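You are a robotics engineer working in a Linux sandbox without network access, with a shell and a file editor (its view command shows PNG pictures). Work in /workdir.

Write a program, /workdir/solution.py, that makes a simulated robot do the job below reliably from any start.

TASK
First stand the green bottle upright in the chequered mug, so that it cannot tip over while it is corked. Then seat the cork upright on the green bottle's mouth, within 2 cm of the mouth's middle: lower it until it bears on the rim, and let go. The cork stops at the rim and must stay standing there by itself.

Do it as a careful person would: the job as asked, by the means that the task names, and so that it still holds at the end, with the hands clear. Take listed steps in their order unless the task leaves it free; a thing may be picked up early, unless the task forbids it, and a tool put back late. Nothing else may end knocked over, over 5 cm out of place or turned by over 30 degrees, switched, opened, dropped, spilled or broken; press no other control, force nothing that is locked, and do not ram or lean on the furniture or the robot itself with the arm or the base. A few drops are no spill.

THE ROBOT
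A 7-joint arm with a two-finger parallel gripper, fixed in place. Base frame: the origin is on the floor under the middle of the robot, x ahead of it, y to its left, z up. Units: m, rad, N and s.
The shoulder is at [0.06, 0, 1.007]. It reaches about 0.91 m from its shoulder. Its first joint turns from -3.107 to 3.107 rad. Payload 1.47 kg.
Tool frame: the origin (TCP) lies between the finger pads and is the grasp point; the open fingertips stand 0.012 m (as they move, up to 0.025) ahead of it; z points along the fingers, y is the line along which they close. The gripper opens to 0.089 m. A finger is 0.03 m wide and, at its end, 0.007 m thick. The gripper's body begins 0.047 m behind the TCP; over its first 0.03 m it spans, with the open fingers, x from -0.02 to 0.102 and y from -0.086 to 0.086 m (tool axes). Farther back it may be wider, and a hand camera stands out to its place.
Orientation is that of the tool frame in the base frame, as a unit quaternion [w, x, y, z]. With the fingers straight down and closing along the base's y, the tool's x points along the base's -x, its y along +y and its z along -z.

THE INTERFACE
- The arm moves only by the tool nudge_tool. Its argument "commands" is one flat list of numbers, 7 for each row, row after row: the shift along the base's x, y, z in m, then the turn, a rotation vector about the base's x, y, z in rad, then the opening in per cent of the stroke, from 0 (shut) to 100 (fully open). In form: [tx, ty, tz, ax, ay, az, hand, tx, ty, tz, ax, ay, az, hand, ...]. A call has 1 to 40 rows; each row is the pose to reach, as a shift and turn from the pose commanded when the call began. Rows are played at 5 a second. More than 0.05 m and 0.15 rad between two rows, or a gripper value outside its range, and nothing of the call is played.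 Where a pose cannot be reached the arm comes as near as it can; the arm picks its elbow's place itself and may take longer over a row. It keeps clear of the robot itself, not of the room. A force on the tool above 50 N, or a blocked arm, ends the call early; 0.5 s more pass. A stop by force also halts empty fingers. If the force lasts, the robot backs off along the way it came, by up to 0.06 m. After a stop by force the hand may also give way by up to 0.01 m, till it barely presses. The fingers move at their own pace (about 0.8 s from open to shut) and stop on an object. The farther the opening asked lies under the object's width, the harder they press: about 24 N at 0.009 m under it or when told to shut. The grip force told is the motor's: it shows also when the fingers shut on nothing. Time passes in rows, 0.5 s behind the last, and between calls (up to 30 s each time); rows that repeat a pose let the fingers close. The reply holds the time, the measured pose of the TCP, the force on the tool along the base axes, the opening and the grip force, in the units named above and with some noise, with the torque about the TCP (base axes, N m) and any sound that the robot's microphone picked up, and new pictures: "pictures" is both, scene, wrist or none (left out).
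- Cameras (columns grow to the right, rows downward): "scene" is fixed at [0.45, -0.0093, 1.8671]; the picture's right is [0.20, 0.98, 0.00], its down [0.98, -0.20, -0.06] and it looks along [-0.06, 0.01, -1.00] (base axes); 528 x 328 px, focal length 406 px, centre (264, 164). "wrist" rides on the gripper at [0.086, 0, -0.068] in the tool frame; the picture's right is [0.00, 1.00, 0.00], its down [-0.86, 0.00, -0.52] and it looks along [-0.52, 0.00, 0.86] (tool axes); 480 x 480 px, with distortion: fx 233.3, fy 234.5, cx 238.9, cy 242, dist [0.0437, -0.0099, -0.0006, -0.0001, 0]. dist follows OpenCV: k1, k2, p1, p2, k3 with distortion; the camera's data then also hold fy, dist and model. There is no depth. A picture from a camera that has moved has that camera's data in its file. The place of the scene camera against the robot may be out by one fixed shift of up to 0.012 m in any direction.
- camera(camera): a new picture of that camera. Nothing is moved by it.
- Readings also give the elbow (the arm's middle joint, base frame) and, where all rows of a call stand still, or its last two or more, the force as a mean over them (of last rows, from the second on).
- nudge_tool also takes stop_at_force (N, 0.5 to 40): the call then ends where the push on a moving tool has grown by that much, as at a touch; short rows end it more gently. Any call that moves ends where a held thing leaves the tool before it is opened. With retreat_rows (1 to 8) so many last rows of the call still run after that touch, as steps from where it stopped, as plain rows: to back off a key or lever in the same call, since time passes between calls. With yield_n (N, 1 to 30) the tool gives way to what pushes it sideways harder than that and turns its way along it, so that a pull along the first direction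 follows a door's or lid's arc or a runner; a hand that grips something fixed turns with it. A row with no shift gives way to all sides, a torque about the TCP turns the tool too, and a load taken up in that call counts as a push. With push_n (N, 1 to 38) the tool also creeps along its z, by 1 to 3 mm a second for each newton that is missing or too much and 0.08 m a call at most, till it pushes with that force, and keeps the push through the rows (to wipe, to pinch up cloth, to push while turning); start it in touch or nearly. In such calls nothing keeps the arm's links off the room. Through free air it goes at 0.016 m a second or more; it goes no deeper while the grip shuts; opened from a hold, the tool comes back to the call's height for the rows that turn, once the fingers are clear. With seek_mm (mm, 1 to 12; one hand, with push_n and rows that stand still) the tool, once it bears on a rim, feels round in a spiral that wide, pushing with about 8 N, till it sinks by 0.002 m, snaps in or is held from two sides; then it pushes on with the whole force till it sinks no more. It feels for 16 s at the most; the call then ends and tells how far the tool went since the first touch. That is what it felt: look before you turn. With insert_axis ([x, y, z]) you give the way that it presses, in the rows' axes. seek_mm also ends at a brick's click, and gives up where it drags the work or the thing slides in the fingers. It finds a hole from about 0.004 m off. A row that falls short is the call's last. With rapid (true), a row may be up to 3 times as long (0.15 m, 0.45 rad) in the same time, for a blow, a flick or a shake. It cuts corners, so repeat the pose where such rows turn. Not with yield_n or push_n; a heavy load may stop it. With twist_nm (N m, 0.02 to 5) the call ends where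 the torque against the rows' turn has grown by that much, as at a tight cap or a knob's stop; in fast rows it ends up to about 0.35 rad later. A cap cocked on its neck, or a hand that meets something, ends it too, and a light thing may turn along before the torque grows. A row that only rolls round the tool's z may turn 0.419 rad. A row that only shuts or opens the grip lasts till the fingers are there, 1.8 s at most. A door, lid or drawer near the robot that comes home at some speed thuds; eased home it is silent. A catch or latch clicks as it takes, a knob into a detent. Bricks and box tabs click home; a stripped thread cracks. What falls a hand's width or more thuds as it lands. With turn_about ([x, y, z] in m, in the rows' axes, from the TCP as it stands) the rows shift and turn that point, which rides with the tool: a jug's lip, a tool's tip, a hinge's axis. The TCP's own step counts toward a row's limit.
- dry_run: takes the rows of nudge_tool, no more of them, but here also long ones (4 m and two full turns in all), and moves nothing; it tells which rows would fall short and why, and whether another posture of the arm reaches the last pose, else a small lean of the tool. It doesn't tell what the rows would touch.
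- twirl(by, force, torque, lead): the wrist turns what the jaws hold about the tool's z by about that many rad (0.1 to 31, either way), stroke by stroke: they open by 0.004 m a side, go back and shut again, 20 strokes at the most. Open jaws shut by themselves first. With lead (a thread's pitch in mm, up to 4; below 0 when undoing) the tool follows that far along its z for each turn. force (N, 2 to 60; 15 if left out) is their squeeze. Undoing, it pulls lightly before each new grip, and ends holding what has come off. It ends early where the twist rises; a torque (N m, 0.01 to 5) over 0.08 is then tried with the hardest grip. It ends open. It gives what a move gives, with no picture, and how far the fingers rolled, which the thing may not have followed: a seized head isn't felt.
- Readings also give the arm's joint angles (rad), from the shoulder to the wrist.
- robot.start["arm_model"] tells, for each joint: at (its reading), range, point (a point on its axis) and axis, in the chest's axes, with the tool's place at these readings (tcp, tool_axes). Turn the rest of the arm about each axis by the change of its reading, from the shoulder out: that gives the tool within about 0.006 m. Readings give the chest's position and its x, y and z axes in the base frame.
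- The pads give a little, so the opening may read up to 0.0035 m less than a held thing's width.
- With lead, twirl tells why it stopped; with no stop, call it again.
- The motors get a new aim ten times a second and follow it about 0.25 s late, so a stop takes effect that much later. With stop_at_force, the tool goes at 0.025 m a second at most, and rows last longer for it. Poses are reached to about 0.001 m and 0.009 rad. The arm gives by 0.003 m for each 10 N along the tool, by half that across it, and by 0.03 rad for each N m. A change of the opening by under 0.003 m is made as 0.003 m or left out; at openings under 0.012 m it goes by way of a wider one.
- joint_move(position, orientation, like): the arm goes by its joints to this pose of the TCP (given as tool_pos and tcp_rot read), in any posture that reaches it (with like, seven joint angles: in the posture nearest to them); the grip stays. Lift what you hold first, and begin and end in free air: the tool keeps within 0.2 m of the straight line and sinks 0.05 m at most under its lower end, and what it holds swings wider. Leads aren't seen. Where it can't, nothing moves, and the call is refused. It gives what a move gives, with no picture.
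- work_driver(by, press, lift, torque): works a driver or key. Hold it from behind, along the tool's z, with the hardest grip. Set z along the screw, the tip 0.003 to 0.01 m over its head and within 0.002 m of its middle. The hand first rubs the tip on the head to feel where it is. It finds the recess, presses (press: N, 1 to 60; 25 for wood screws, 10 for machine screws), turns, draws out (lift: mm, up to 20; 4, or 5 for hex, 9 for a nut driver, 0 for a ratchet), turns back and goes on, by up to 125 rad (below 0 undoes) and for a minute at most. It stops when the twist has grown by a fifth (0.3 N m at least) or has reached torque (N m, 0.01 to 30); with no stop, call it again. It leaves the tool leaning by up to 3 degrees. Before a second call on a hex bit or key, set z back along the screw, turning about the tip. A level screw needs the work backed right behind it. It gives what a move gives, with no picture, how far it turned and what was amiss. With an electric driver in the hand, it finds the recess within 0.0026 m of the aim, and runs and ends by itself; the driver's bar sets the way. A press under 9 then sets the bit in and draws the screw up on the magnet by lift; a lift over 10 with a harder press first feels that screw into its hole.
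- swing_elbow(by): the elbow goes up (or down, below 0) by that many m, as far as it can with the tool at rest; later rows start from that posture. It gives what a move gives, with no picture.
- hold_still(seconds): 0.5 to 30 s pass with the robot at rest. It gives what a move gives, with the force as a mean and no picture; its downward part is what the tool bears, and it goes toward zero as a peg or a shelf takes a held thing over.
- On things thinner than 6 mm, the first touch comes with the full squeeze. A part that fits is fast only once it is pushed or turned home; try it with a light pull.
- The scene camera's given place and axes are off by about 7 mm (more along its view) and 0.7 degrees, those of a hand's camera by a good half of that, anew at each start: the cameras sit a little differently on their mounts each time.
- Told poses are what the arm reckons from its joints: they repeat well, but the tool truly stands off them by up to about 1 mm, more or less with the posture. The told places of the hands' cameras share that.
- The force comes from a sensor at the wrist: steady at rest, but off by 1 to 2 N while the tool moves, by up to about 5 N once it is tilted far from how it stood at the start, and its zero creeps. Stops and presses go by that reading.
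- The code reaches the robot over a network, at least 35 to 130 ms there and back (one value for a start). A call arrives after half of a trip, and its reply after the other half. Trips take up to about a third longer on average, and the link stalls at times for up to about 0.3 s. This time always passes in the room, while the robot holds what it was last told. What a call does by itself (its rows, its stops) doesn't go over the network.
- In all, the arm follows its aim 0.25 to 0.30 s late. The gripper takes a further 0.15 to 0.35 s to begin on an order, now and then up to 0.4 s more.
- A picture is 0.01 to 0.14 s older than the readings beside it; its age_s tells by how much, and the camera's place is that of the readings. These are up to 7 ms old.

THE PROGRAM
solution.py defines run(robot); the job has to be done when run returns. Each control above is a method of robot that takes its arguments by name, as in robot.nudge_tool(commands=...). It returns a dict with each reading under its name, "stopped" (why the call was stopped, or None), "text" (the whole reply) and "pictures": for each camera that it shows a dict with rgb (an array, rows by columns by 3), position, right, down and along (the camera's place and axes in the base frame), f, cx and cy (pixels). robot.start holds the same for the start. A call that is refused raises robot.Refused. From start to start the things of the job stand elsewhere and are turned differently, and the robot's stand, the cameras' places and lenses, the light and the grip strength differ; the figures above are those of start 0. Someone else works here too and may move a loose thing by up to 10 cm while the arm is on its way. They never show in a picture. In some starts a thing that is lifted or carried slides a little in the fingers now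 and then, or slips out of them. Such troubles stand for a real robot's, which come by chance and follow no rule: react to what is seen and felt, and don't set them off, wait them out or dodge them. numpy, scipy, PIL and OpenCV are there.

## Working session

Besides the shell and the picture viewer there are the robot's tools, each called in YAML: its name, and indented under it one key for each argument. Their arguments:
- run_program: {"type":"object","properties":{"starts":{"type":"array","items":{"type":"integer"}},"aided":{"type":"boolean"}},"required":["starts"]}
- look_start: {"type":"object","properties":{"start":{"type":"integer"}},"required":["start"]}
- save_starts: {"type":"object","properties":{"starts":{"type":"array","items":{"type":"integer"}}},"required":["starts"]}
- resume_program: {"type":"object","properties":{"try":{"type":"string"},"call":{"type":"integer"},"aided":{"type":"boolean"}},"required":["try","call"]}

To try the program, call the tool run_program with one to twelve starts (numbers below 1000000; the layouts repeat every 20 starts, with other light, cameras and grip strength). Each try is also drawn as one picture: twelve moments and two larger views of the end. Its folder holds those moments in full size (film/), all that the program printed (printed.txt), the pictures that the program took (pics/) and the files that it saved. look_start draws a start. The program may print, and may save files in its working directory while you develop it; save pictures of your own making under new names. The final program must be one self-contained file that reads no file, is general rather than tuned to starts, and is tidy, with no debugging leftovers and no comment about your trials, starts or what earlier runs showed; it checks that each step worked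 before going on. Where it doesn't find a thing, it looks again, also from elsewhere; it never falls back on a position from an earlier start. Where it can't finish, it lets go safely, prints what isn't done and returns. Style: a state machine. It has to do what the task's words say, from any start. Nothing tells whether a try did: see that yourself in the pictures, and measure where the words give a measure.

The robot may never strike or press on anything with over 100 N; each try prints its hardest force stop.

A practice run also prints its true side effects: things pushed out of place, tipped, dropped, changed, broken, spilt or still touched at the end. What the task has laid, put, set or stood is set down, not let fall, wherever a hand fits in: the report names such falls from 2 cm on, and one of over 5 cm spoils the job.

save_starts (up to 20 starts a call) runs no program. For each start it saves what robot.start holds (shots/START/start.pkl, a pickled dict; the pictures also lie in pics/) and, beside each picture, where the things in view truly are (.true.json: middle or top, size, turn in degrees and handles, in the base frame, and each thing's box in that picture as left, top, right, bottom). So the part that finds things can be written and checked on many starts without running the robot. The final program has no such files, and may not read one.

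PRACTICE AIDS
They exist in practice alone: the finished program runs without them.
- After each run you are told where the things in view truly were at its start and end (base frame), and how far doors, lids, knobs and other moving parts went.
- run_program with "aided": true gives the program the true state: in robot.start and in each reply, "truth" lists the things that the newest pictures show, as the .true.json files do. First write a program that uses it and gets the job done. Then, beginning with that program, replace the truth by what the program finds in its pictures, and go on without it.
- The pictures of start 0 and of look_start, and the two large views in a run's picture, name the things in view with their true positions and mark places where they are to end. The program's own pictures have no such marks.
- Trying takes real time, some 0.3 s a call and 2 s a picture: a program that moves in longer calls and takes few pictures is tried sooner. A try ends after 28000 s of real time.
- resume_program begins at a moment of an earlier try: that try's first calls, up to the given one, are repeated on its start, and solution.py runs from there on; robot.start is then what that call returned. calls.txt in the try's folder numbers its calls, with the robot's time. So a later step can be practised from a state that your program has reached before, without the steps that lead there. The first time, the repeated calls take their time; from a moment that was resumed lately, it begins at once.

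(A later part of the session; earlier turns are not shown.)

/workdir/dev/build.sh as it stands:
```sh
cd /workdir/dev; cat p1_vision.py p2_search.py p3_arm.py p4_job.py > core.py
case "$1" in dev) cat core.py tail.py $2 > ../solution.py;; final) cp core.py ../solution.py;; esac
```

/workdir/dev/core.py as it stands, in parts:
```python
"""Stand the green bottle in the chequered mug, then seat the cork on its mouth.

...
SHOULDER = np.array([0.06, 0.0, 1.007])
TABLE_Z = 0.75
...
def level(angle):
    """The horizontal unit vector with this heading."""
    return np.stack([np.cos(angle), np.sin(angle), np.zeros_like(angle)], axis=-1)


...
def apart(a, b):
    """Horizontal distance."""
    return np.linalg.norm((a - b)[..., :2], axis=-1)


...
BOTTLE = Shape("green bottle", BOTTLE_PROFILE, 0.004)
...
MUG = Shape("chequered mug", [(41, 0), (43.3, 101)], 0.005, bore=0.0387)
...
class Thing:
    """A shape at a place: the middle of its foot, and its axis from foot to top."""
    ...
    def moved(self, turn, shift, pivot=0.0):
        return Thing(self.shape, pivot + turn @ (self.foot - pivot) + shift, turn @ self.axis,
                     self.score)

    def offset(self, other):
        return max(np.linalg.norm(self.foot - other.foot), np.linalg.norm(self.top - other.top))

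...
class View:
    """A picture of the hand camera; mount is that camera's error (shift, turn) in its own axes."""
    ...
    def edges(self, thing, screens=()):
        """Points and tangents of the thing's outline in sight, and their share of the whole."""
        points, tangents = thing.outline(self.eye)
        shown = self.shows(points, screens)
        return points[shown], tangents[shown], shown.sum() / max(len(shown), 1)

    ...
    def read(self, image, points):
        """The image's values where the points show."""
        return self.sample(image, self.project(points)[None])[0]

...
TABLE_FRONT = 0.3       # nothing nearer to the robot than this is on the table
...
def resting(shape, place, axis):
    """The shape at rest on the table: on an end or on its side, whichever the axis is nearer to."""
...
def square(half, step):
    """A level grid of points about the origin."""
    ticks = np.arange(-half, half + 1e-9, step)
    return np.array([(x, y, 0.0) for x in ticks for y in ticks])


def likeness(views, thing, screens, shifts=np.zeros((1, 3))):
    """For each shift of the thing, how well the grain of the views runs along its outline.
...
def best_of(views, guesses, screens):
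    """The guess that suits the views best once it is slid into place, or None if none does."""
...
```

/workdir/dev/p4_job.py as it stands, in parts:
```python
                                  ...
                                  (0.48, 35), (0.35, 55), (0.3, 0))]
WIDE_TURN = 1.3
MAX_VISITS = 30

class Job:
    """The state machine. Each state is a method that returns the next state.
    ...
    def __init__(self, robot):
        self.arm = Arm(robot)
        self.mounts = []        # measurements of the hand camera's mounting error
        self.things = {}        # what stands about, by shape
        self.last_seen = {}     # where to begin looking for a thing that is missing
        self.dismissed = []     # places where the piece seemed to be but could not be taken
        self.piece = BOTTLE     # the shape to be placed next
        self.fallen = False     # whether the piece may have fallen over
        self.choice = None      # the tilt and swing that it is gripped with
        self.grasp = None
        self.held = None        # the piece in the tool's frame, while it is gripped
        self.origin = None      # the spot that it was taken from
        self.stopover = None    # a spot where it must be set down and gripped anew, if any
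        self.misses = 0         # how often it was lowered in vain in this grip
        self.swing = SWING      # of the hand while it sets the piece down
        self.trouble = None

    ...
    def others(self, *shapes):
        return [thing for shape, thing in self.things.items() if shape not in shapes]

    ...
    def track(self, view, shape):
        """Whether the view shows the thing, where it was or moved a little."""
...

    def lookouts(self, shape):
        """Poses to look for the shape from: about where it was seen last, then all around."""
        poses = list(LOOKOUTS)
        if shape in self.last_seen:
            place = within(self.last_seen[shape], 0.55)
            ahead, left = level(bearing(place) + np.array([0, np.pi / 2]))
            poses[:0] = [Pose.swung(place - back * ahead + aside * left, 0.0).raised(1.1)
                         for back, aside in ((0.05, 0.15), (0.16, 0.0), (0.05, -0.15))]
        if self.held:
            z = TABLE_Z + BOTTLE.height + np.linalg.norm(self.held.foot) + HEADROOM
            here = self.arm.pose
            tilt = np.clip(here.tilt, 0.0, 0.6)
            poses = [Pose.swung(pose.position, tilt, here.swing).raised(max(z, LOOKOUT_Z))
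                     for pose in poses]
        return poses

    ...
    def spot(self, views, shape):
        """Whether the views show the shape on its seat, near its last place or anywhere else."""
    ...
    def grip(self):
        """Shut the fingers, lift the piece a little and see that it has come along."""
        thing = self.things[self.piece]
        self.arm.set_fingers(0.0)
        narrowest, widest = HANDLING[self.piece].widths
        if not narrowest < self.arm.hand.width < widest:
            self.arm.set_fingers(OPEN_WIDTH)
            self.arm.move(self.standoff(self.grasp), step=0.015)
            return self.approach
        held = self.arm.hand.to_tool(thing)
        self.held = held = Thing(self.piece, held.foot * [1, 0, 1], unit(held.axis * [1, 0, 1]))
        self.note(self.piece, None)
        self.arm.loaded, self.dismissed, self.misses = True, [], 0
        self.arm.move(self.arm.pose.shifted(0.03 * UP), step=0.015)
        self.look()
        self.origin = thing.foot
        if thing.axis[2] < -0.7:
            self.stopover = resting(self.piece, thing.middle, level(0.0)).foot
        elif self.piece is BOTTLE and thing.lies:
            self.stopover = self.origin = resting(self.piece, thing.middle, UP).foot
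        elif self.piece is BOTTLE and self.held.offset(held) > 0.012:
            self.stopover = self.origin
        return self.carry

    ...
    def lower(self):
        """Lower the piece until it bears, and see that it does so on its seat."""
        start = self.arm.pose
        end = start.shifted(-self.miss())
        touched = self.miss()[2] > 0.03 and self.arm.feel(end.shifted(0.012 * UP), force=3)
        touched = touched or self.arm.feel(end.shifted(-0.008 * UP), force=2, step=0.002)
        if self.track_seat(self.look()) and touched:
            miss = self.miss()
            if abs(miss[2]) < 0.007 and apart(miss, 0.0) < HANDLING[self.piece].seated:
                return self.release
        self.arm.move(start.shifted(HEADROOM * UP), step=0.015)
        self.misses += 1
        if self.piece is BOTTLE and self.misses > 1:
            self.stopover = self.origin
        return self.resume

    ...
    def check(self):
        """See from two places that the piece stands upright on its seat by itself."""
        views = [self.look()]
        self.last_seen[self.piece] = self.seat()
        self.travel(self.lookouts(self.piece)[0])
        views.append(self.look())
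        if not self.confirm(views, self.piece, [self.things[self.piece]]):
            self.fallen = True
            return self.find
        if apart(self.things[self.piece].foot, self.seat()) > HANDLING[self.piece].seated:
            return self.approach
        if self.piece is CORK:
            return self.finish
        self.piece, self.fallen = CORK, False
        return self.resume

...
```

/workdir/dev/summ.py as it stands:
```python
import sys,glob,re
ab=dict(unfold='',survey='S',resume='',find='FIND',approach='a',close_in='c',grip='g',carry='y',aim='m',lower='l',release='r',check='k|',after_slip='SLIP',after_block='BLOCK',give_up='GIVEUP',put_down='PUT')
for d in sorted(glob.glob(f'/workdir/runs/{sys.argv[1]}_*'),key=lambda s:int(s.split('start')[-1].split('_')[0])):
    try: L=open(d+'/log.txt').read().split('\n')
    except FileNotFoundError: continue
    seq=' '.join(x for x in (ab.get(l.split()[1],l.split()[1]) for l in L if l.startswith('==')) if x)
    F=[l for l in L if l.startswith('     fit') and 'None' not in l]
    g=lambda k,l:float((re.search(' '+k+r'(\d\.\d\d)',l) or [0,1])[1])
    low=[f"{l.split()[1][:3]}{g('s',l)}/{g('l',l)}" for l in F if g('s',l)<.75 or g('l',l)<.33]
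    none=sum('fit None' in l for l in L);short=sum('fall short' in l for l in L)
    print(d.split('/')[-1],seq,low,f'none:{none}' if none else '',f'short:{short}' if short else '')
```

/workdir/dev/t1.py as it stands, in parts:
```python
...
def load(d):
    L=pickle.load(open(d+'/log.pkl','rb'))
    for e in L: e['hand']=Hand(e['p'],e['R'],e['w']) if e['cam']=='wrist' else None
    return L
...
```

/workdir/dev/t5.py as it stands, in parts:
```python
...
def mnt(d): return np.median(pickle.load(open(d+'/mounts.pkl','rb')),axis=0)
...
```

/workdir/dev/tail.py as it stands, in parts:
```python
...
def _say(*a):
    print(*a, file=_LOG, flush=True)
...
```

View /workdir/runs/011_start62/film.png

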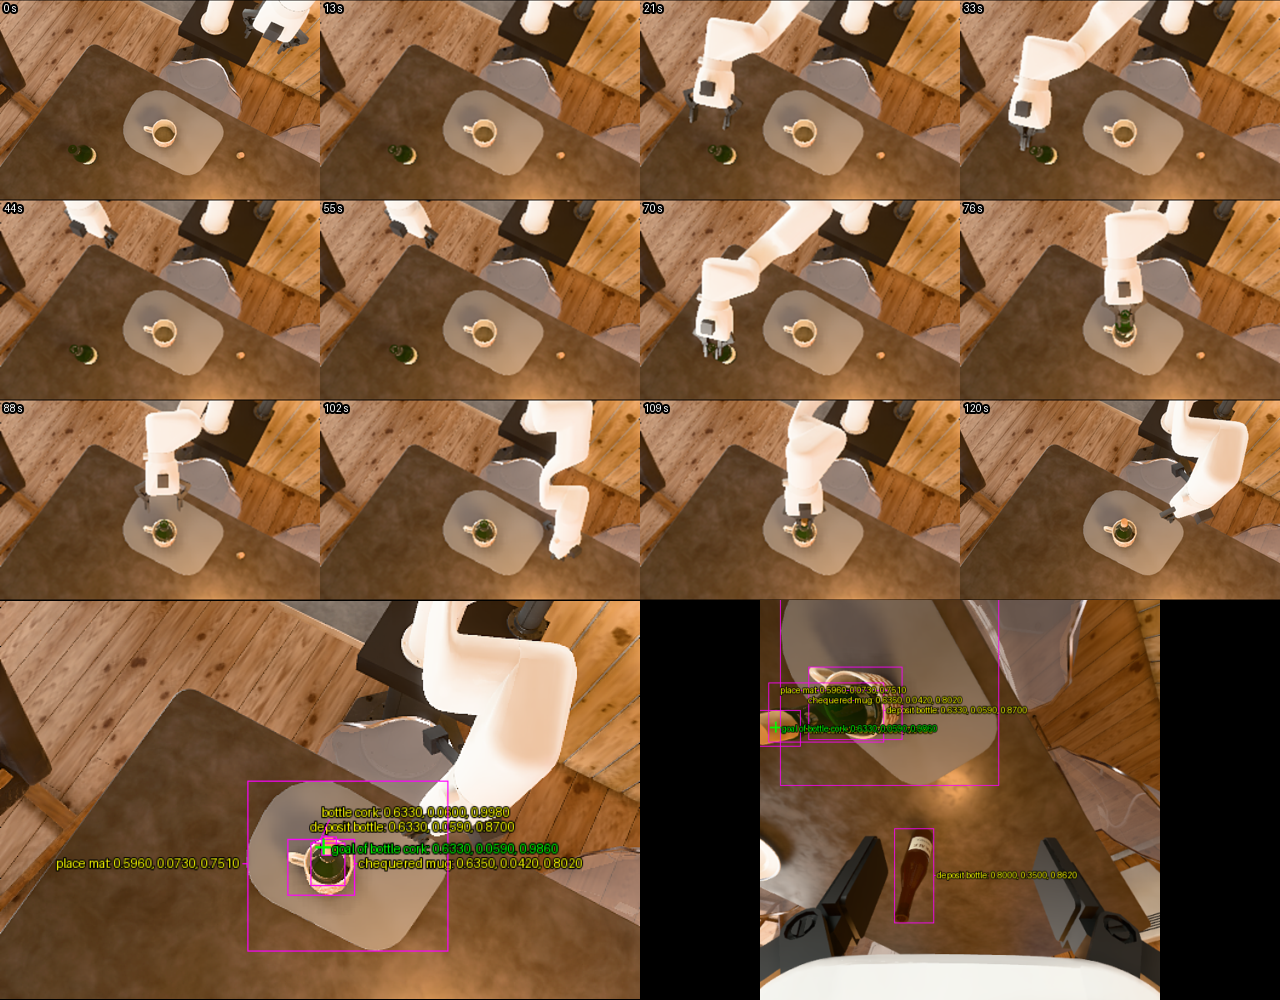

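```bash
cd /workdir; for r in 011_start102 011_start82 011_start81 011_start66 011_start64 010_start61 010_start72 010_start77 010_start76; do echo "--- $r"; awk '/== check green/{c++} c<1 || /fit bottle/ && c==1 && !d++' runs/$r/log.txt | grep "fit ed mug\|inhand\|== aim\|== lower\|== release\|== carry\|fit bottle.*0.758" | cut -c1-130; done
```

```text
--- 011_start102
     fit ed mug [0.6344 0.0614 0.75  ] ax[0. 0. 1.] s0.95 l0.59 d [ 7.4 -1.6  0. ]
     fit bottle [ 0.1772 -0.001   0.0933] ax[-0.883  0.005 -0.47 ] s1.00 inhand d [ 0.2 -1.   0.5]
== carry green bottle
     fit bottle [ 0.1772 -0.0002  0.0941] ax[-0.882  0.001 -0.472] s0.97 inhand d [-0.   0.8  0.8]
== aim green bottle
     fit bottle [ 0.1774 -0.0001  0.0939] ax[-0.881  0.001 -0.473] s0.98 inhand d [ 0.2  0.1 -0.1]
== lower green bottle
     fit bottle [ 0.1777 -0.0008  0.0935] ax[-0.882  0.005 -0.471] s0.98 inhand d [ 0.3 -0.7 -0.4]
== release green bottle
     fit bottle [0.6367 0.0615 0.758 ] ax[0. 0. 1.] s0.98 l0.74 d [1.6 1.8 0. ]
--- 011_start82
     fit ed mug [0.6316 0.0621 0.75  ] ax[0. 0. 1.] s0.96 l0.59 d [ 4.6 -0.9  0. ]
     fit bottle [0.1772 0.0008 0.0931] ax[-0.882 -0.003 -0.47 ] s0.97 inhand d [ 1.   0.8 -0. ]
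== carry green bottle
     fit bottle [0.1767 0.0008 0.0932] ax[-0.883 -0.004 -0.47 ] s1.00 inhand d [-0.5  0.   0.1]
== aim green bottle
     fit bottle [0.1777 0.0009 0.0923] ax[-0.884 -0.004 -0.468] s0.95 inhand d [ 1.   0.1 -0.9]
== lower green bottle
     fit bottle [0.1764 0.0011 0.093 ] ax[-0.883 -0.005 -0.469] s0.96 inhand d [-1.3  0.3  0.8]
     fit ed mug [0.6313 0.0644 0.75  ] ax[0. 0. 1.] s0.92 l0.70 d [-0.2  2.3  0. ]
== release green bottle
     fit bottle [0.6318 0.0641 0.758 ] ax[0. 0. 1.] s0.98 l0.75 d [0.2 0.7 0. ]
--- 011_start81
     fit ed mug [0.5831 0.0089 0.75  ] ax[0. 0. 1.] s0.96 l0.69 d [ 4.1 -0.1  0. ]
     fit bottle [0.1559 0.0021 0.1262] ax[-0.767 -0.011 -0.642] s0.99 inhand d [ 0.8  2.1 -0.7]
== carry green bottle
     fit bottle [0.1563 0.0023 0.1266] ax[-0.766 -0.011 -0.643] s0.97 inhand d [0.4 0.3 0.4]
== aim green bottle
     fit bottle [0.1557 0.0019 0.1271] ax[-0.764 -0.009 -0.645] s1.00 inhand d [-0.6 -0.4  0.6]
== lower green bottle
     fit bottle [0.1552 0.0019 0.1273] ax[-0.765 -0.008 -0.644] s1.00 inhand d [-0.5  0.   0.2]
     fit ed mug [0.5812 0.0103 0.75  ] ax[0. 0. 1.] s0.74 l0.72 d [-1.9  1.3  0. ]
== release green bottle
     fit bottle [0.584  0.0083 0.758 ] ax[0. 0. 1.] s0.99 l0.73 d [ 0.9 -0.5  0. ]
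--- 011_start66
     fit ed mug [0.6306 0.0572 0.75  ] ax[0. 0. 1.] s0.93 l0.57 d [6.6 0.2 0. ]
     fit bottle [0.1543 0.0004 0.129 ] ax[-0.768  0.    -0.641] s0.94 inhand d [ 1.8  0.4 -0.7]
== carry green bottle
     fit bottle [0.1563 0.     0.1284] ax[-0.769  0.003 -0.639] s0.97 inhand d [ 2.  -0.4 -0.6]
== aim green bottle
     fit bottle [0.1559 0.0004 0.1286] ax[-0.769  0.001 -0.639] s0.95 inhand d [-0.3  0.4  0.2]
== lower green bottle
     fit bottle [0.1554 0.0007 0.1285] ax[-0.77  -0.001 -0.638] s0.98 inhand d [-0.5  0.2 -0.1]
     fit ed mug [0.63   0.0606 0.75  ] ax[0. 0. 1.] s0.81 l0.72 d [-0.6  3.4  0. ]
== release green bottle
     fit bottle [0.6315 0.0566 0.758 ] ax[0. 0. 1.] s0.97 l0.74 d [ 0.4 -0.4  0. ]
--- 011_start64
     fit ed mug [0.5804 0.0574 0.75  ] ax[0. 0. 1.] s0.94 l0.61 d [4.4 0.4 0. ]
     fit bottle [0.1749 0.0011 0.1527] ax[-0.765 -0.006 -0.644] s0.97 inhand d [21.9  1.1 24.1]
== carry green bottle
     fit bottle [0.1746 0.0018 0.1529] ax[-0.764 -0.01  -0.646] s0.97 inhand d [-0.3  0.7  0.2]
== aim green bottle
     fit bottle [0.1746 0.0023 0.153 ] ax[-0.763 -0.011 -0.646] s0.97 inhand d [0.1 0.5 0.1]
== lower green bottle
     fit bottle [0.1746 0.002  0.1531] ax[-0.762 -0.012 -0.647] s0.97 inhand d [-0.1 -0.3  0.1]
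== release green bottle
     fit bottle [0.1528 0.0013 0.1289] ax[-0.767 -0.009 -0.642] s0.96 inhand d [-0.3  1.3 -0.1]
== carry green bottle
     fit bottle [0.1542 0.0002 0.1282] ax[-0.767 -0.002 -0.641] s0.97 inhand d [ 1.4 -1.1 -0.7]
== aim green bottle
     fit bottle [0.1552 0.0003 0.1283] ax[-0.767 -0.001 -0.641] s0.95 inhand d [0.9 0.1 0.1]
== lower green bottle
     fit bottle [0.1553 0.0005 0.1281] ax[-0.768 -0.001 -0.64 ] s0.98 inhand d [ 0.2  0.2 -0.3]
     fit ed mug [0.5793 0.0599 0.75  ] ax[0. 0. 1.] s0.84 l0.74 d [-1.1  2.5  0. ]
== release green bottle
     fit bottle [0.5813 0.0578 0.758 ] ax[0. 0. 1.] s0.95 l0.72 d [0.8 0.2 0. ]
--- 010_start61
     fit ed mug [0.5823 0.0126 0.75  ] ax[0. 0. 1.] s0.93 l0.64 d [ 3.3 -2.4  0. ]
     fit bottle [0.1539 0.0001 0.1283] ax[-0.765 -0.004 -0.644] s0.98 inhand d [ 1.   0.1 -1. ]
== carry green bottle
     fit bottle [0.1541 0.0005 0.1281] ax[-0.765 -0.002 -0.644] s1.00 inhand d [ 0.2  0.4 -0.2]
     fit ed mug [0.583  0.0139 0.75  ] ax[0. 0. 1.] s1.00 l0.71 d [0.7 1.3 0. ]
== aim green bottle
     fit bottle [0.1542 0.0001 0.1288] ax[-0.763  0.    -0.646] s0.99 inhand d [ 0.1 -0.4  0.6]
== lower green bottle
     fit bottle [0.1539 0.     0.1296] ax[-0.761  0.001 -0.648] s0.92 inhand d [-0.3 -0.1  0.8]
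     fit ed mug [0.581  0.0108 0.75  ] ax[0. 0. 1.] s0.70 l0.70 d [-2.  -3.2  0. ]
== release green bottle
     fit bottle [0.5844 0.0142 0.758 ] ax[0. 0. 1.] s0.97 l0.76 d [ 0.6 -2.5  0. ]
--- 010_start72
     fit ed mug [0.5821 0.1081 0.75  ] ax[0. 0. 1.] s0.95 l0.65 d [6.1 0.1 0. ]
     fit bottle [ 0.1548 -0.0008  0.1295] ax[-0.768  0.003 -0.64 ] s0.96 inhand d [ 1.6 -0.8 -0. ]
== carry green bottle
     fit bottle [ 0.1546 -0.0009  0.1294] ax[-0.767  0.005 -0.642] s0.94 inhand d [-0.2 -0.2 -0.1]
== aim green bottle
     fit bottle [ 0.1553 -0.0012  0.13  ] ax[-0.765  0.003 -0.644] s0.89 inhand d [ 0.7 -0.2  0.6]
== lower green bottle
     fit bottle [ 0.1548 -0.0003  0.1295] ax[-0.766 -0.    -0.643] s0.90 inhand d [-0.4  0.9 -0.5]
     fit ed mug [0.5806 0.108  0.75  ] ax[0. 0. 1.] s0.81 l0.74 d [-1.5 -0.1  0. ]
== release green bottle
     fit bottle [0.582  0.1088 0.758 ] ax[0. 0. 1.] s0.99 l0.76 d [0.7 0.6 0. ]
--- 010_start77
     fit ed mug [0.6323 0.0119 0.75  ] ax[0. 0. 1.] s0.89 l0.57 d [ 8.3 -0.1  0. ]
     fit bottle [0.1518 0.0001 0.129 ] ax[-0.765 -0.001 -0.644] s0.88 inhand d [-1.3  0.1 -0.1]
== carry green bottle
     fit bottle [ 0.1531 -0.0001  0.129 ] ax[-0.765  0.002 -0.645] s0.91 inhand d [ 1.3 -0.2 -0. ]
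== aim green bottle
     fit bottle [ 0.1526 -0.0002  0.1297] ax[-0.761  0.003 -0.649] s0.86 inhand d [-0.5 -0.1  0.7]
== lower green bottle
     fit bottle [0.1525 0.0004 0.1301] ax[-0.759  0.    -0.651] s1.00 inhand d [-0.1  0.6  0.5]
     fit ed mug [0.6301 0.0104 0.75  ] ax[0. 0. 1.] s0.70 l0.71 d [-2.2 -1.5  0. ]
== release green bottle
     fit bottle [0.6334 0.0143 0.758 ] ax[0. 0. 1.] s0.97 l0.74 d [0.9 0.2 0. ]
--- 010_start76
     fit ed mug [0.5826 0.0092 0.75  ] ax[0. 0. 1.] s0.95 l0.65 d [3.6 0.2 0. ]
     fit bottle [0.1149 0.0019 0.1637] ax[-0.571 -0.011 -0.821] s0.84 inhand d [-1.2  1.9  0.1]
== carry green bottle
     fit bottle [0.1214 0.0011 0.169 ] ax[-0.571 -0.005 -0.821] s0.92 inhand d [ 6.5 -0.8  5.2]
     fit ed mug [0.5811 0.0114 0.75  ] ax[0. 0. 1.] s0.97 l0.67 d [-1.5  2.3  0. ]
== aim green bottle
     fit bottle [0.1258 0.0009 0.1739] ax[-0.572 -0.002 -0.82 ] s0.93 inhand d [ 4.4 -0.2  4.9]
== lower green bottle
     fit bottle [0.1246 0.0013 0.1747] ax[-0.572 -0.006 -0.82 ] s1.00 inhand d [-1.3  0.4  0.8]
     fit ed mug [0.5803 0.0102 0.75  ] ax[0. 0. 1.] s0.77 l0.69 d [-0.8 -1.2  0. ]
== release green bottle
     fit bottle [0.5811 0.0115 0.758 ] ax[0. 0. 1.] s0.98 l0.81 d [-1.  -0.9  0. ]
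```

```bash
cd /workdir/dev; cat t5.py | head -40; cat > t18.py <<'E'
from t5 import *
import glob
out=[]
for r in sorted(glob.glob('../runs/01[01]_*')+glob.glob('../runs/005_*')):
    try: L=load(r);m=mnt(r)
    except Exception as e: continue
    idx=[i for i,e in enumerate(L) if e['tag']=='check']
    if len(idx)<2: continue
    e=L[idx[1]]
    T={k:v for k,v in e['things'].items()}
    v=View(e['pic'],e['hand'],m)
    mug=Thing(MUG,*T['chequered mug']);b=Thing(BOTTLE,*T['green bottle'])
    t=best_of([v],[mug],[b])
    print(r[8:],round(v.edges(mug,[b])[2],2),None if t is None else (round(t.score,2),round(likeness([v],t,[b])[0],2),np.round((t.foot-mug.foot)*1000,1)))
E
python3 t18.py
```

```text
from t1 import *
import core
np.set_printoptions(precision=2)
def mnt(d): return np.median(pickle.load(open(d+'/mounts.pkl','rb')),axis=0)
if __name__=='__main__':
  for r in sorted(glob.glob('../runs/00[45]_*')):
    L=load(r);m=mnt(r);V=[View(e['pic'],e['hand'],m) for e in L[:3]];out=[]
    for k in 'mbc':
        t=truth(L[2],k)
        if k=='m': t.foot[2]=.75
        f=fit(V,t,freedom_of(.003));out.append(f"{k} s{f.score:.2f} l{likeness(V,f,np.zeros((1,3)),())[0]:.2f} {np.array([v.edges(f)[2] for v in V])} e{apart(f.foot,t.foot)*1000:.0f} {coloured_right(V,f,())}")
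    moved={k:len({tuple(np.round(e['truth'][k].get('centre',e['truth'][k].get('top'))[:2],2)) for e in L if e['tag'] in('survey','approach','close_in') and k in e['truth']}) for k in 'mbc'}
    print(r[-7:],' | '.join(out),moved)
005_start23 0.86 (0.93, np.float64(0.64), array([-0.4, -0.5,  0. ]))
005_start24 0.86 (0.86, np.float64(0.61), array([-0.8, -0.8,  0. ]))
005_start25 0.86 (0.97, np.float64(0.63), array([-0.8, -0.8,  0. ]))
005_start26 0.85 (0.85, np.float64(0.6), array([0.1, 0.8, 0. ]))
005_start27 0.86 (0.89, np.float64(0.6), array([-1.3, -1. ,  0. ]))
005_start28 0.86 (0.86, np.float64(0.61), array([0.6, 0. , 0. ]))
005_start29 0.85 (0.93, np.float64(0.63), array([-0.6,  0. ,  0. ]))
005_start30 0.86 (0.9, np.float64(0.63), array([0.6, 0.6, 0. ]))
005_start31 0.86 (0.93, np.float64(0.66), array([-0.8, -0.2,  0. ]))
005_start32 0.86 (0.82, np.float64(0.65), array([ 0.6, -0.4,  0. ]))
005_start33 0.86 (0.92, np.float64(0.61), array([-1. , -0.8,  0. ]))
005_start34 0.86 (0.86, np.float64(0.63), array([ 0.5, -0.6,  0. ]))
010_start60 0.87 (0.92, np.float64(0.64), array([-0.3,  1.2,  0. ]))
010_start61 0.87 (0.94, np.float64(0.7), array([-2.7,  1. ,  0. ]))
010_start63 0.88 (0.99, np.float64(0.69), array([ 0.7, -1.6,  0. ]))
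010_start72 0.88 (0.94, np.float64(0.68), array([-0.5, -0.4,  0. ]))
010_start73 0.87 (0.94, np.float64(0.63), array([-1.2,  1.1,  0. ]))
010_start74 0.88 (1.0, np.float64(0.71), array([-1.2,  0.3,  0. ]))
010_start75 0.88 (0.9, np.float64(0.68), array([-1.3,  1.2,  0. ]))
010_start76 0.88 (0.94, np.float64(0.69), array([-1. ,  0.1,  0. ]))
010_start77 0.86 (0.84, np.float64(0.66), array([-0.2,  0.6,  0. ]))
010_start78 0.89 (0.91, np.float64(0.68), array([-1.4,  1.2,  0. ]))
010_start79 0.87 (0.93, np.float64(0.64), array([-1.8, -1. ,  0. ]))
011_start102 0.87 (0.94, np.float64(0.62), array([-4.1, -0.5,  0. ]))
011_start62 0.87 (0.9, np.float64(0.63), array([-2.3, -1.7,  0. ]))
011_start64 0.88 (0.98, np.float64(0.71), array([-0.2, -2.4,  0. ]))
011_start65 0.9 (0.97, np.float64(0.72), array([-2.9, -0. ,  0. ]))
011_start66 0.86 (0.92, np.float64(0.68), array([-1. , -2.9,  0. ]))
011_start67 0.88 (0.95, np.float64(0.68), array([-0.9,  0.3,  0. ]))
011_start68 0.88 (0.9, np.float64(0.7), array([-1.8,  0.1,  0. ]))
011_start69 0.88 (0.91, np.float64(0.71), array([-0.6, -0.1,  0. ]))
011_start70 0.88 (1.0, np.float64(0.71), array([-2. , -0.1,  0. ]))
011_start71 0.89 (1.0, np.float64(0.71), array([-1.4,  0.5,  0. ]))
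011_start81 0.88 (0.98, np.float64(0.72), array([-1.4, -0.2,  0. ]))
011_start82 0.87 (0.91, np.float64(0.62), array([-3.5, -3.8,  0. ]))
```

```bash
cd /workdir/dev; python3 - <<'E'
def sub(f, pairs):
    s=open(f).read()
    for a,b in pairs:
        assert s.count(a)==1,(f,a,s.count(a))
        s=s.replace(a,b)
    open(f,'w').write(s)
sub('p4_job.py',[
("        self.origin = None      # the spot that it was taken from\n",""),
("        self.origin = thing.foot\n",""),
("self.stopover = self.origin = resting(","self.stopover = resting("),
("""self.held.offset(held) > 0.012:
            self.stopover = self.origin
""","""self.held.offset(held) > 0.012:
            self.stopover = thing.foot
"""),
("""self.misses > 1:
            self.stopover = self.origin
""","""self.misses > 1:
            self.stopover = self.free_spot(self.grasp.position)
"""),
('''    def lookouts(self, shape):
''','''    def free_spot(self, place):
        """The free spot on the table, in easy reach, that is nearest to the place."""
        spots = [spot for spot in square(0.42, 0.03) + [*place[:2], TABLE_Z]
                 if spot[0] > TABLE_FRONT + 0.08 and apart(spot, SHOULDER) < EASY_REACH
                 and all(apart(spot, thing.middle) > 0.16 for thing in self.others())]
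        return min(spots, key=lambda spot: apart(spot, place), default=None)

    def lookouts(self, shape):
'''),
("WIDE_TURN = 1.3\n","EASY_REACH = 0.6        # within it the hand need not tilt so far that it loses sight of the mug\nWIDE_TURN = 1.3\n"),
("""            self.fallen = True
            return self.find
        if apart(self.things[self.piece].foot""","""            self.fallen = True
            return self.find
        if self.piece is BOTTLE and not self.track(views[-1], MUG):
            return self.find
        if apart(self.things[self.piece].foot"""),
])
E
cat > setup_moved.py <<'E'


def _setup(job):
    """Practice only: falsify remembered places, as if the things had been moved."""
    import random
    rng = random.Random(int(job.arm.robot.start['pictures']['wrist']['rgb'].sum()))
    carry, approach, done = Job.carry, Job.approach, set()
    def off(lo, hi): return level(rng.uniform(0, 6.3)) * rng.uniform(lo, hi)
    def shift(self, shapes, d):
        _say('== MOVED', [s.name for s in shapes], d)
        for s in shapes:
            self.things[s] = self.things[s].moved(np.eye(3), d)
            self.last_seen[s] = self.things[s].middle
    def w_carry(self):
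        if ('c', self.piece) not in done and self.stopover is None:
            done.add(('c', self.piece))
            shift(self, [MUG] if self.piece is BOTTLE else [MUG, BOTTLE], off(.02, .1))
        return carry(self)
    def w_approach(self):
        if self.piece is BOTTLE and 'a' not in done:
            done.add('a'); d = off(.03, .1); t = self.things[BOTTLE]
            if apart(t.foot + d, SHOULDER) > .8: d = -d
            shift(self, [BOTTLE], d)
        return approach(self)
    w_carry.__name__ = 'carry'; w_approach.__name__ = 'approach'; Job.carry = w_carry; Job.approach = w_approach
E
sh build.sh dev setup_moved.py
```

```text
(no output)
```

run_program:
  starts: [122,142,121,126,124,137,123,129,130,135]
  aided: true

```text
start 122: the program ran to its end; ended at 123 s after 89 calls; force stops 0; side effects: none; picture: runs/012_start122/film.png
truly, at the start (base frame, m): deposit bottle middle [0.842, -0.147, 0.862], turned -162.0 degrees; table mug top [0.63, 0.06, 0.758], turned -75.0 degrees; bottle cork middle [0.55, 0.35, 0.765], turned -90.0 degrees
truly, at the end (base frame, m): deposit bottle middle [0.63, 0.059, 0.87], turned -146.0 degrees; bottle cork middle [0.631, 0.06, 0.998], turned -120.0 degrees; chequered mug middle [0.635, 0.042, 0.802], turned -75.0 degrees; place mat middle [0.596, 0.073, 0.751], turned -90.0 degrees; deposit bottle middle [0.8, 0.35, 0.862], turned -90.0 degrees
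The green bottle stands in the mug and the cork stands on its mouth.

start 142: the program ran to its end; ended at 231 s after 154 calls; force stops 0; side effects: none; picture: runs/012_start142/film.png
truly, at the start (base frame, m): deposit bottle middle [0.842, -0.147, 0.862], turned -162.0 degrees; table mug top [0.63, 0.06, 0.758], turned -75.0 degrees; bottle cork middle [0.55, 0.35, 0.765], turned -90.0 degrees
truly, at the end (base frame, m): deposit bottle middle [0.631, 0.059, 0.87], turned -137.0 degrees; bottle cork middle [0.632, 0.06, 0.998], turned -116.0 degrees; chequered mug middle [0.635, 0.042, 0.802], turned -75.0 degrees; place mat middle [0.596, 0.073, 0.751], turned -90.0 degrees; deposit bottle middle [0.8, 0.35, 0.862], turned -90.0 degrees
The green bottle has slipped out of the fingers.
The green bottle stands in the mug and the cork stands on its mouth.

start 121: the program ran to its end; ended at 123 s after 87 calls; force stops 0; side effects: none; picture: runs/012_start121/film.png
truly, at the start (base frame, m): deposit bottle middle [0.802, -0.232, 0.862], turned -111.0 degrees; table mug top [0.58, 0.01, 0.758], turned -75.0 degrees; bottle cork middle [0.5, 0.3, 0.765], turned -90.0 degrees
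truly, at the end (base frame, m): deposit bottle middle [0.58, 0.007, 0.87], turned -92.0 degrees; bottle cork middle [0.58, 0.006, 0.998], turned -124.0 degrees; chequered mug middle [0.585, -0.008, 0.802], turned -75.0 degrees; deposit bottle middle [0.75, 0.3, 0.862], turned -90.0 degrees; place mat middle [0.546, 0.023, 0.751], turned -90.0 degrees
The green bottle stands in the mug and the cork stands on its mouth.

start 126: the program ran to its end; ended at 121 s after 83 calls; force stops 0; side effects: none; picture: runs/012_start126/film.png
truly, at the start (base frame, m): deposit bottle middle [0.816, -0.1, 0.862], turned 131.0 degrees; table mug top [0.63, 0.06, 0.758], turned -75.0 degrees; bottle cork middle [0.55, 0.35, 0.765], turned -90.0 degrees; chequered mug middle [0.635, 0.042, 0.802], turned -75.0 degrees; place mat middle [0.596, 0.073, 0.751], turned -90.0 degrees
truly, at the end (base frame, m): deposit bottle middle [0.634, 0.062, 0.87], turned 145.0 degrees; bottle cork middle [0.635, 0.062, 0.998], turned -120.0 degrees; chequered mug middle [0.635, 0.042, 0.802], turned -75.0 degrees; place mat middle [0.596, 0.073, 0.751], turned -90.0 degrees; deposit bottle middle [0.8, 0.35, 0.862], turned -90.0 degrees
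The green bottle stands in the mug and the cork stands on its mouth.

start 124: the program ran to its end; ended at 154 s after 118 calls; force stops 0; side effects: none; picture: runs/012_start124/film.png
truly, at the start (base frame, m): deposit bottle middle [0.749, -0.338, 0.862], turned -69.0 degrees; table mug top [0.58, 0.06, 0.758], turned -75.0 degrees; bottle cork middle [0.5, 0.35, 0.765], turned -90.0 degrees
truly, at the end (base frame, m): deposit bottle middle [0.579, 0.058, 0.87], turned -29.0 degrees; bottle cork middle [0.579, 0.058, 0.998], turned -120.0 degrees; chequered mug middle [0.585, 0.042, 0.802], turned -75.0 degrees; place mat middle [0.546, 0.073, 0.751], turned -90.0 degrees; deposit bottle middle [0.75, 0.35, 0.862], turned -90.0 degrees
The green bottle stands in the mug and the cork stands on its mouth.

start 137: the program ran to its end; ended at 200 s after 130 calls; force stops 0; side effects: none; picture: runs/012_start137/film.png
truly, at the start (base frame, m): deposit bottle middle [0.708, -0.365, 0.862], turned -90.0 degrees; table mug top [0.63, 0.01, 0.758], turned -75.0 degrees; bottle cork middle [0.55, 0.3, 0.765], turned -90.0 degrees
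truly, at the end (base frame, m): deposit bottle middle [0.628, 0.01, 0.87], turned -52.0 degrees; bottle cork middle [0.628, 0.01, 0.998], turned -121.0 degrees; chequered mug middle [0.635, -0.008, 0.802], turned -75.0 degrees; place mat middle [0.596, 0.023, 0.751], turned -90.0 degrees; deposit bottle middle [0.8, 0.3, 0.862], turned -90.0 degrees
The green bottle has slipped out of the fingers.
The green bottle stands in the mug and the cork stands on its mouth.

start 123: the program ran to its end; ended at 140 s after 89 calls; force stops 0; side effects: none; picture: runs/012_start123/film.png
truly, at the start (base frame, m): deposit bottle middle [0.432, -0.237, 0.862], turned -28.0 degrees; table mug top [0.58, 0.11, 0.758], turned -75.0 degrees; bottle cork middle [0.5, 0.4, 0.765], turned -90.0 degrees
truly, at the end (base frame, m): deposit bottle middle [0.58, 0.11, 0.87], turned 13.0 degrees; bottle cork middle [0.581, 0.11, 0.998], turned -118.0 degrees; chequered mug middle [0.585, 0.092, 0.802], turned -75.0 degrees; place mat middle [0.546, 0.123, 0.751], turned -90.0 degrees; deposit bottle middle [0.75, 0.4, 0.862], turned -90.0 degrees
The green bottle has slipped out of the fingers.
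The green bottle stands in the mug and the cork stands on its mouth.

start 129: the program ran to its end; ended at 76 s after 53 calls; force stops 0; side effects: none; picture: runs/012_start129/film.png
truly, at the start (base frame, m): deposit bottle middle [0.38, -0.305, 0.862], turned -126.0 degrees; table mug top [0.53, 0.01, 0.758], turned -75.0 degrees; bottle cork middle [0.45, 0.3, 0.765], turned -90.0 degrees
truly, at the end (base frame, m): deposit bottle middle [0.528, 0.01, 0.87], turned -81.0 degrees; bottle cork middle [0.528, 0.01, 0.998], turned -126.0 degrees; chequered mug middle [0.535, -0.008, 0.802], turned -75.0 degrees; place mat middle [0.496, 0.023, 0.751], turned -90.0 degrees; deposit bottle middle [0.7, 0.3, 0.862], turned -90.0 degrees
The green bottle stands in the mug and the cork stands on its mouth.

start 130: the program ran to its end; ended at 169 s after 113 calls; force stops 0; side effects: none; picture: runs/012_start130/film.png
truly, at the start (base frame, m): deposit bottle middle [0.662, -0.219, 0.862], turned 8.0 degrees; table mug top [0.58, 0.06, 0.758], turned -75.0 degrees; bottle cork middle [0.5, 0.35, 0.765], turned -90.0 degrees
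truly, at the end (base frame, m): deposit bottle middle [0.579, 0.06, 0.87], turned 26.0 degrees; bottle cork middle [0.58, 0.06, 0.998], turned -120.0 degrees; chequered mug middle [0.585, 0.042, 0.802], turned -75.0 degrees; place mat middle [0.546, 0.073, 0.751], turned -90.0 degrees; deposit bottle middle [0.75, 0.35, 0.862], turned -90.0 degrees
The green bottle has slipped out of the fingers.
The green bottle stands in the mug and the cork stands on its mouth.

start 135: the program ran to its end; ended at 81 s after 53 calls; force stops 0; side effects: none; picture: runs/012_start135/film.png
truly, at the start (base frame, m): deposit bottle middle [0.499, -0.326, 0.862], turned 78.0 degrees; table mug top [0.58, 0.06, 0.758], turned -75.0 degrees; bottle cork middle [0.5, 0.35, 0.765], turned -90.0 degrees
truly, at the end (base frame, m): deposit bottle middle [0.579, 0.06, 0.87], turned 121.0 degrees; bottle cork middle [0.579, 0.061, 0.998], turned -121.0 degrees; chequered mug middle [0.585, 0.042, 0.802], turned -75.0 degrees; place mat middle [0.546, 0.073, 0.751], turned -90.0 degrees; deposit bottle middle [0.75, 0.35, 0.862], turned -90.0 degrees
The green bottle stands in the mug and the cork stands on its mouth.
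```

```bash
cd /workdir; python3 dev/summ.py 012; for s in 142 137 123 130; do echo "--- $s"; grep -B7 -A0 "== after_slip" runs/012_start$s/log.txt | cut -c1-220;  grep -A16 "== after_slip" runs/012_start$s/log.txt | grep "shot\|fit" | cut -c1-220; done
```

```text
012_start121 S MOVED a a c g MOVED y m l y m l y m l r a c g y m l r k| a c g MOVED y m l r k| []  
012_start122 S MOVED a a c c g MOVED y m l y m l y m l r a c g y m l r k| a c g MOVED y m l r k| []  
012_start123 S MOVED a a c g y SLIP FIND a c g MOVED y FIND y m l r k| a a c g MOVED y m l r k| [] none:1 
012_start124 S MOVED a a c g MOVED y m l FIND y m l y m l r a c g y m l r k| a c g MOVED y FIND FIND y m l r k| ['ed0.61/0.34'] none:2 
012_start126 S MOVED a a c g MOVED y m l y m l r k| a c g MOVED y FIND FIND y m l r k| ['ed0.72/0.71', 'ed0.65/0.34'] none:1 
012_start129 S MOVED a a c g MOVED y m l r k| a c g MOVED y m l r k| []  
012_start130 S MOVED a a c g y SLIP FIND a c g y m l r a c g MOVED y m l r k| a c g MOVED y FIND FIND y m l r k| ['ed0.67/0.34'] none:1 
012_start135 S MOVED a a c g MOVED y m l r k| a c g MOVED y m l r k| []  
012_start137 S MOVED a a c c g y SLIP FIND a c c g MOVED y m l y m l y m l r a c g y m l r a c g y m l r k| a c g MOVED y m l r k| []  
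012_start142 S MOVED a a c c g y SLIP FIND a c c g MOVED y m l y m l y m l r a c g y m l r a c g y m l r k| a a c g MOVED y FIND FIND y m l r k| [] none:1 
--- 142
  #18 nudge_tool t33.9 [0.842, -0.147, 0.9497] w0.0276 F[-0.3, 0.0, -0.5] q[-0.2  0.8 -0.1  1.3  1.6  0.5  1.4]  
  #19 nudge_tool t35.4 [0.8421, -0.1463, 0.9817] w0.0267 F[-0.5, 0.9, 1.8] q[-0.1  0.7 -0.1  1.3  1.5  0.5  1.4]  
  #20 shot 7 b[0.841, -0.145, 0.863]1 m[0.63, 0.06, 0.758] c[0.55, 0.35, 0.765]0
     fit bottle [0.2032 0.0025 0.1087] ax[-0.883 -0.012 -0.47 ] s1.00 inhand d [26.9  2.5 15. ]
== carry green bottle
  #21 dry every row is in reach
  #22 nudge_tool t37.1 [0.8421, -0.1505, 1.019] w0.0 F[-0.3, 0.2, -0.4] q[-0.1  0.7 -0.2  1.3  1.4  0.6  1.6] stopped in row 3: the held thing left the tool; the commanded pose is  
== after_slip green bottle
  #27 shot 8 b[0.846, -0.144, 0.862]0 m[0.63, 0.06, 0.758] c[0.55, 0.35, 0.765]0
  #30 shot 9 b[0.846, -0.144, 0.862]0 m[0.63, 0.06, 0.758] c[0.55, 0.35, 0.765]0
  #33 shot 10 b[0.846, -0.144, 0.862]0 m[0.63, 0.06, 0.758] c[0.55, 0.35, 0.765]0
     fit bottle [ 0.852  -0.1433  0.75  ] ax[0. 0. 1.] s1.00 l0.82 d [ 217.1 -204.1   -8. ]
--- 137
  #18 nudge_tool t32.5 [0.708, -0.3651, 0.95] w0.0275 F[0.3, -0.5, 0.2] q[-0.4  0.6 -0.2  1.5  1.3  0.5  1.6]  
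  #19 nudge_tool t34.8 [0.7087, -0.3652, 0.9804] w0.0269 F[0.2, -0.1, -2.1] q[-0.4  0.6 -0.3  1.5  1.2  0.6  1.7]  
  #20 shot 7 b[0.708, -0.365, 0.865]0 m[0.63, 0.01, 0.758] c[0.55, 0.3, 0.765]0
     fit bottle [0.1754 0.0016 0.1455] ax[-0.767 -0.01  -0.642] s1.00 inhand d [22.6  1.6 16.5]
== carry green bottle
  #21 dry every row is in reach
  #22 nudge_tool t36.3 [0.709, -0.3663, 1.0186] w0.0 F[0.3, -0.3, 0.5] q[-0.4  0.5 -0.3  1.5  1.1  0.6  1.8] stopped in row 3: the held thing left the tool; the commanded pose is  
== after_slip green bottle
  #27 shot 8 b[0.709, -0.369, 0.862]0 m[0.63, 0.01, 0.758] c[0.55, 0.3, 0.765]0
  #30 shot 9 b[0.709, -0.369, 0.862]0 m[0.63, 0.01, 0.758] c[0.55, 0.3, 0.765]0
  #33 shot 10 b[0.709, -0.369, 0.862]0 m[0.63, 0.01, 0.758] c[0.55, 0.3, 0.765]0
     fit bottle [ 0.7079 -0.3681  0.75  ] ax[0. 0. 1.] s1.00 l0.79 d [  78.3 -377.8   -8. ]
--- 123
  #16 nudge_tool t25.3 [0.4329, -0.2359, 0.9501] w0.0279 F[0.4, 0.1, 0.7] q[-0.  -0.3 -0.6  2.5  0.   0.6  2.6]  
  #17 nudge_tool t27.5 [0.4333, -0.2361, 0.9805] w0.0273 F[0.0, 0.4, -2.4] q[-0.  -0.4 -0.6  2.4 -0.   0.7  2.6]  
  #18 shot 6 b[0.435, -0.238, 0.865]0 m[0.58, 0.11, 0.758] c[0.5, 0.4, 0.765]0
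     fit bottle [ 0.0814 -0.0013  0.208 ] ax[-0.374  0.008 -0.927] s0.99 inhand d [ 6.9 -1.3 22.2]
== carry green bottle
  #19 dry every row is in reach
  #20 nudge_tool t29.3 [0.4314, -0.2344, 1.0141] w0.0 F[0.3, 0.2, 0.6] q[-0.  -0.4 -0.6  2.4 -0.1  0.8  2.7] stopped in row 3: the held thing left the tool; the commanded pose is  
== after_slip green bottle
  #25 shot 7 b[0.435, -0.239, 0.862]0 m[0.58, 0.11, 0.758] c[0.5, 0.4, 0.765]0
  #28 shot 8 b[0.435, -0.239, 0.862]0 m[0.58, 0.11, 0.758] c[0.5, 0.4, 0.765]0
  #31 shot 9 b[0.435, -0.239, 0.862]0 m[0.58, 0.11, 0.758] c[0.5, 0.4, 0.765]0
     fit bottle [ 0.4365 -0.2378  0.75  ] ax[0. 0. 1.] s0.99 l0.78 d [-145.5 -351.    -8. ]
--- 130
  #16 nudge_tool t29.0 [0.6633, -0.2189, 0.9502] w0.0281 F[0.0, -0.4, 0.1] q[-0.1  0.4 -0.3  1.7  0.5  0.8  2.3]  
  #17 nudge_tool t30.5 [0.6628, -0.2195, 0.9797] w0.0275 F[0.0, -0.4, -2.8] q[-0.1  0.4 -0.3  1.7  0.4  0.8  2.4]  
  #18 shot 6 b[0.66, -0.219, 0.87]0 m[0.58, 0.06, 0.758] c[0.5, 0.35, 0.765]0
     fit bottle [0.0832 0.0005 0.2008] ax[-0.377 -0.001 -0.926] s0.88 inhand d [ 7.5  0.5 15.4]
== carry green bottle
  #19 dry every row is in reach
  #20 nudge_tool t32.1 [0.665, -0.2194, 1.0087] w0.0 F[0.0, -0.3, 0.0] q[-0.1  0.3 -0.3  1.6  0.4  0.9  2.4] stopped in row 2: the held thing left the tool; the commanded pose is  
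== after_slip green bottle
  #25 shot 7 b[0.663, -0.218, 0.862]0 m[0.58, 0.06, 0.758] c[0.5, 0.35, 0.765]0
  #28 shot 8 b[0.663, -0.218, 0.862]0 m[0.58, 0.06, 0.758] c[0.5, 0.35, 0.765]0
  #31 shot 9 b[0.663, -0.218, 0.862]0 m[0.58, 0.06, 0.758] c[0.5, 0.35, 0.765]0
     fit bottle [ 0.6637 -0.219   0.75  ] ax[0. 0. 1.] s0.95 l0.77 d [  81.6 -279.1   -8. ]
```

```bash
cd /workdir/dev; python3 - <<'E'
def sub(f, pairs):
    s=open(f).read()
    for a,b in pairs:
        assert s.count(a)==1,(f,a,s.count(a))
        s=s.replace(a,b)
    open(f,'w').write(s)
sub('p4_job.py',[
("""self.held.offset(held) > 0.012:
            self.stopover = thing.foot
""","""self.held.offset(held) > 0.012:
            self.stopover = thing.foot
            return self.lower
"""),
('''        """Shut the fingers, lift the piece a little and see that it has come along."""
''','''        """Shut the fingers, lift the piece a little and see that it has come along.

        A piece that was overturned, or a bottle that lay or has slid, needs a second grip.
        """
'''),
])
E
sh build.sh dev
```

```text
(no output)
```

run_program:
  starts: [123,130,137,142,62,64]
  aided: true

```text
start 123: the program ran to its end; ended at 118 s after 71 calls; force stops 0; side effects: none; picture: runs/013_start123/film.png
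truly, at the start (base frame, m): deposit bottle middle [0.432, -0.237, 0.862], turned -28.0 degrees; table mug top [0.58, 0.11, 0.758], turned -75.0 degrees; bottle cork middle [0.5, 0.4, 0.765], turned -90.0 degrees
truly, at the end (base frame, m): deposit bottle middle [0.58, 0.109, 0.87], turned 10.0 degrees; bottle cork middle [0.581, 0.11, 0.998], turned -119.0 degrees; chequered mug middle [0.585, 0.092, 0.802], turned -75.0 degrees; place mat middle [0.546, 0.123, 0.751], turned -90.0 degrees; deposit bottle middle [0.75, 0.4, 0.862], turned -90.0 degrees
The green bottle has slipped out of the fingers.
The green bottle stands in the mug and the cork stands on its mouth.

start 130: the program ran to its end; ended at 80 s after 50 calls; force stops 0; side effects: none; picture: runs/013_start130/film.png
truly, at the start (base frame, m): deposit bottle middle [0.662, -0.219, 0.862], turned 8.0 degrees; table mug top [0.58, 0.06, 0.758], turned -75.0 degrees; bottle cork middle [0.5, 0.35, 0.765], turned -90.0 degrees
truly, at the end (base frame, m): deposit bottle middle [0.579, 0.06, 0.87], turned 32.0 degrees; bottle cork middle [0.58, 0.06, 0.998], turned -120.0 degrees; chequered mug middle [0.585, 0.042, 0.802], turned -75.0 degrees; place mat middle [0.546, 0.073, 0.751], turned -90.0 degrees; deposit bottle middle [0.75, 0.35, 0.862], turned -90.0 degrees
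The green bottle stands in the mug and the cork stands on its mouth.

start 137: the program ran to its end; ended at 78 s after 50 calls; force stops 0; side effects: none; picture: runs/013_start137/film.png
truly, at the start (base frame, m): deposit bottle middle [0.708, -0.365, 0.862], turned -90.0 degrees; table mug top [0.63, 0.01, 0.758], turned -75.0 degrees; bottle cork middle [0.55, 0.3, 0.765], turned -90.0 degrees
truly, at the end (base frame, m): deposit bottle middle [0.628, 0.009, 0.87], turned -59.0 degrees; bottle cork middle [0.628, 0.009, 0.998], turned -121.0 degrees; chequered mug middle [0.635, -0.008, 0.802], turned -75.0 degrees; place mat middle [0.596, 0.023, 0.751], turned -90.0 degrees; deposit bottle middle [0.8, 0.3, 0.862], turned -90.0 degrees
The green bottle stands in the mug and the cork stands on its mouth.

start 142: the program ran to its end; ended at 128 s after 82 calls; force stops 0; side effects: none; picture: runs/013_start142/film.png
truly, at the start (base frame, m): deposit bottle middle [0.842, -0.147, 0.862], turned -162.0 degrees; table mug top [0.63, 0.06, 0.758], turned -75.0 degrees; bottle cork middle [0.55, 0.35, 0.765], turned -90.0 degrees
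truly, at the end (base frame, m): deposit bottle middle [0.637, 0.059, 0.87], turned -146.0 degrees; bottle cork middle [0.638, 0.06, 0.998], turned -119.0 degrees; chequered mug middle [0.635, 0.042, 0.802], turned -75.0 degrees; place mat middle [0.596, 0.073, 0.751], turned -90.0 degrees; deposit bottle middle [0.8, 0.35, 0.862], turned -90.0 degrees
The green bottle stands in the mug and the cork stands on its mouth.

start 62: the program ran to its end; ended at 81 s after 50 calls; force stops 0; side effects: none; picture: runs/013_start62/film.png
truly, at the start (base frame, m): deposit bottle middle [0.842, -0.147, 0.862], turned -162.0 degrees; table mug top [0.63, 0.06, 0.758], turned -75.0 degrees; bottle cork middle [0.55, 0.35, 0.765], turned -90.0 degrees
truly, at the end (base frame, m): deposit bottle middle [0.631, 0.059, 0.87], turned -137.0 degrees; bottle cork middle [0.631, 0.059, 0.998], turned -120.0 degrees; chequered mug middle [0.635, 0.042, 0.802], turned -75.0 degrees; place mat middle [0.596, 0.073, 0.751], turned -90.0 degrees; deposit bottle middle [0.8, 0.35, 0.862], turned -90.0 degrees
The green bottle stands in the mug and the cork stands on its mouth.

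start 64: the program ran to its end; ended at 103 s after 68 calls; force stops 0; side effects: none; picture: runs/013_start64/film.png
truly, at the start (base frame, m): deposit bottle middle [0.749, -0.338, 0.862], turned -69.0 degrees; table mug top [0.58, 0.06, 0.758], turned -75.0 degrees; bottle cork middle [0.5, 0.35, 0.765], turned -90.0 degrees
truly, at the end (base frame, m): deposit bottle middle [0.582, 0.058, 0.87], turned -32.0 degrees; bottle cork middle [0.583, 0.058, 0.998], turned -120.0 degrees; chequered mug middle [0.585, 0.042, 0.802], turned -75.0 degrees; place mat middle [0.546, 0.073, 0.751], turned -90.0 degrees; deposit bottle middle [0.75, 0.35, 0.862], turned -90.0 degrees
The green bottle stands in the mug and the cork stands on its mouth.
```

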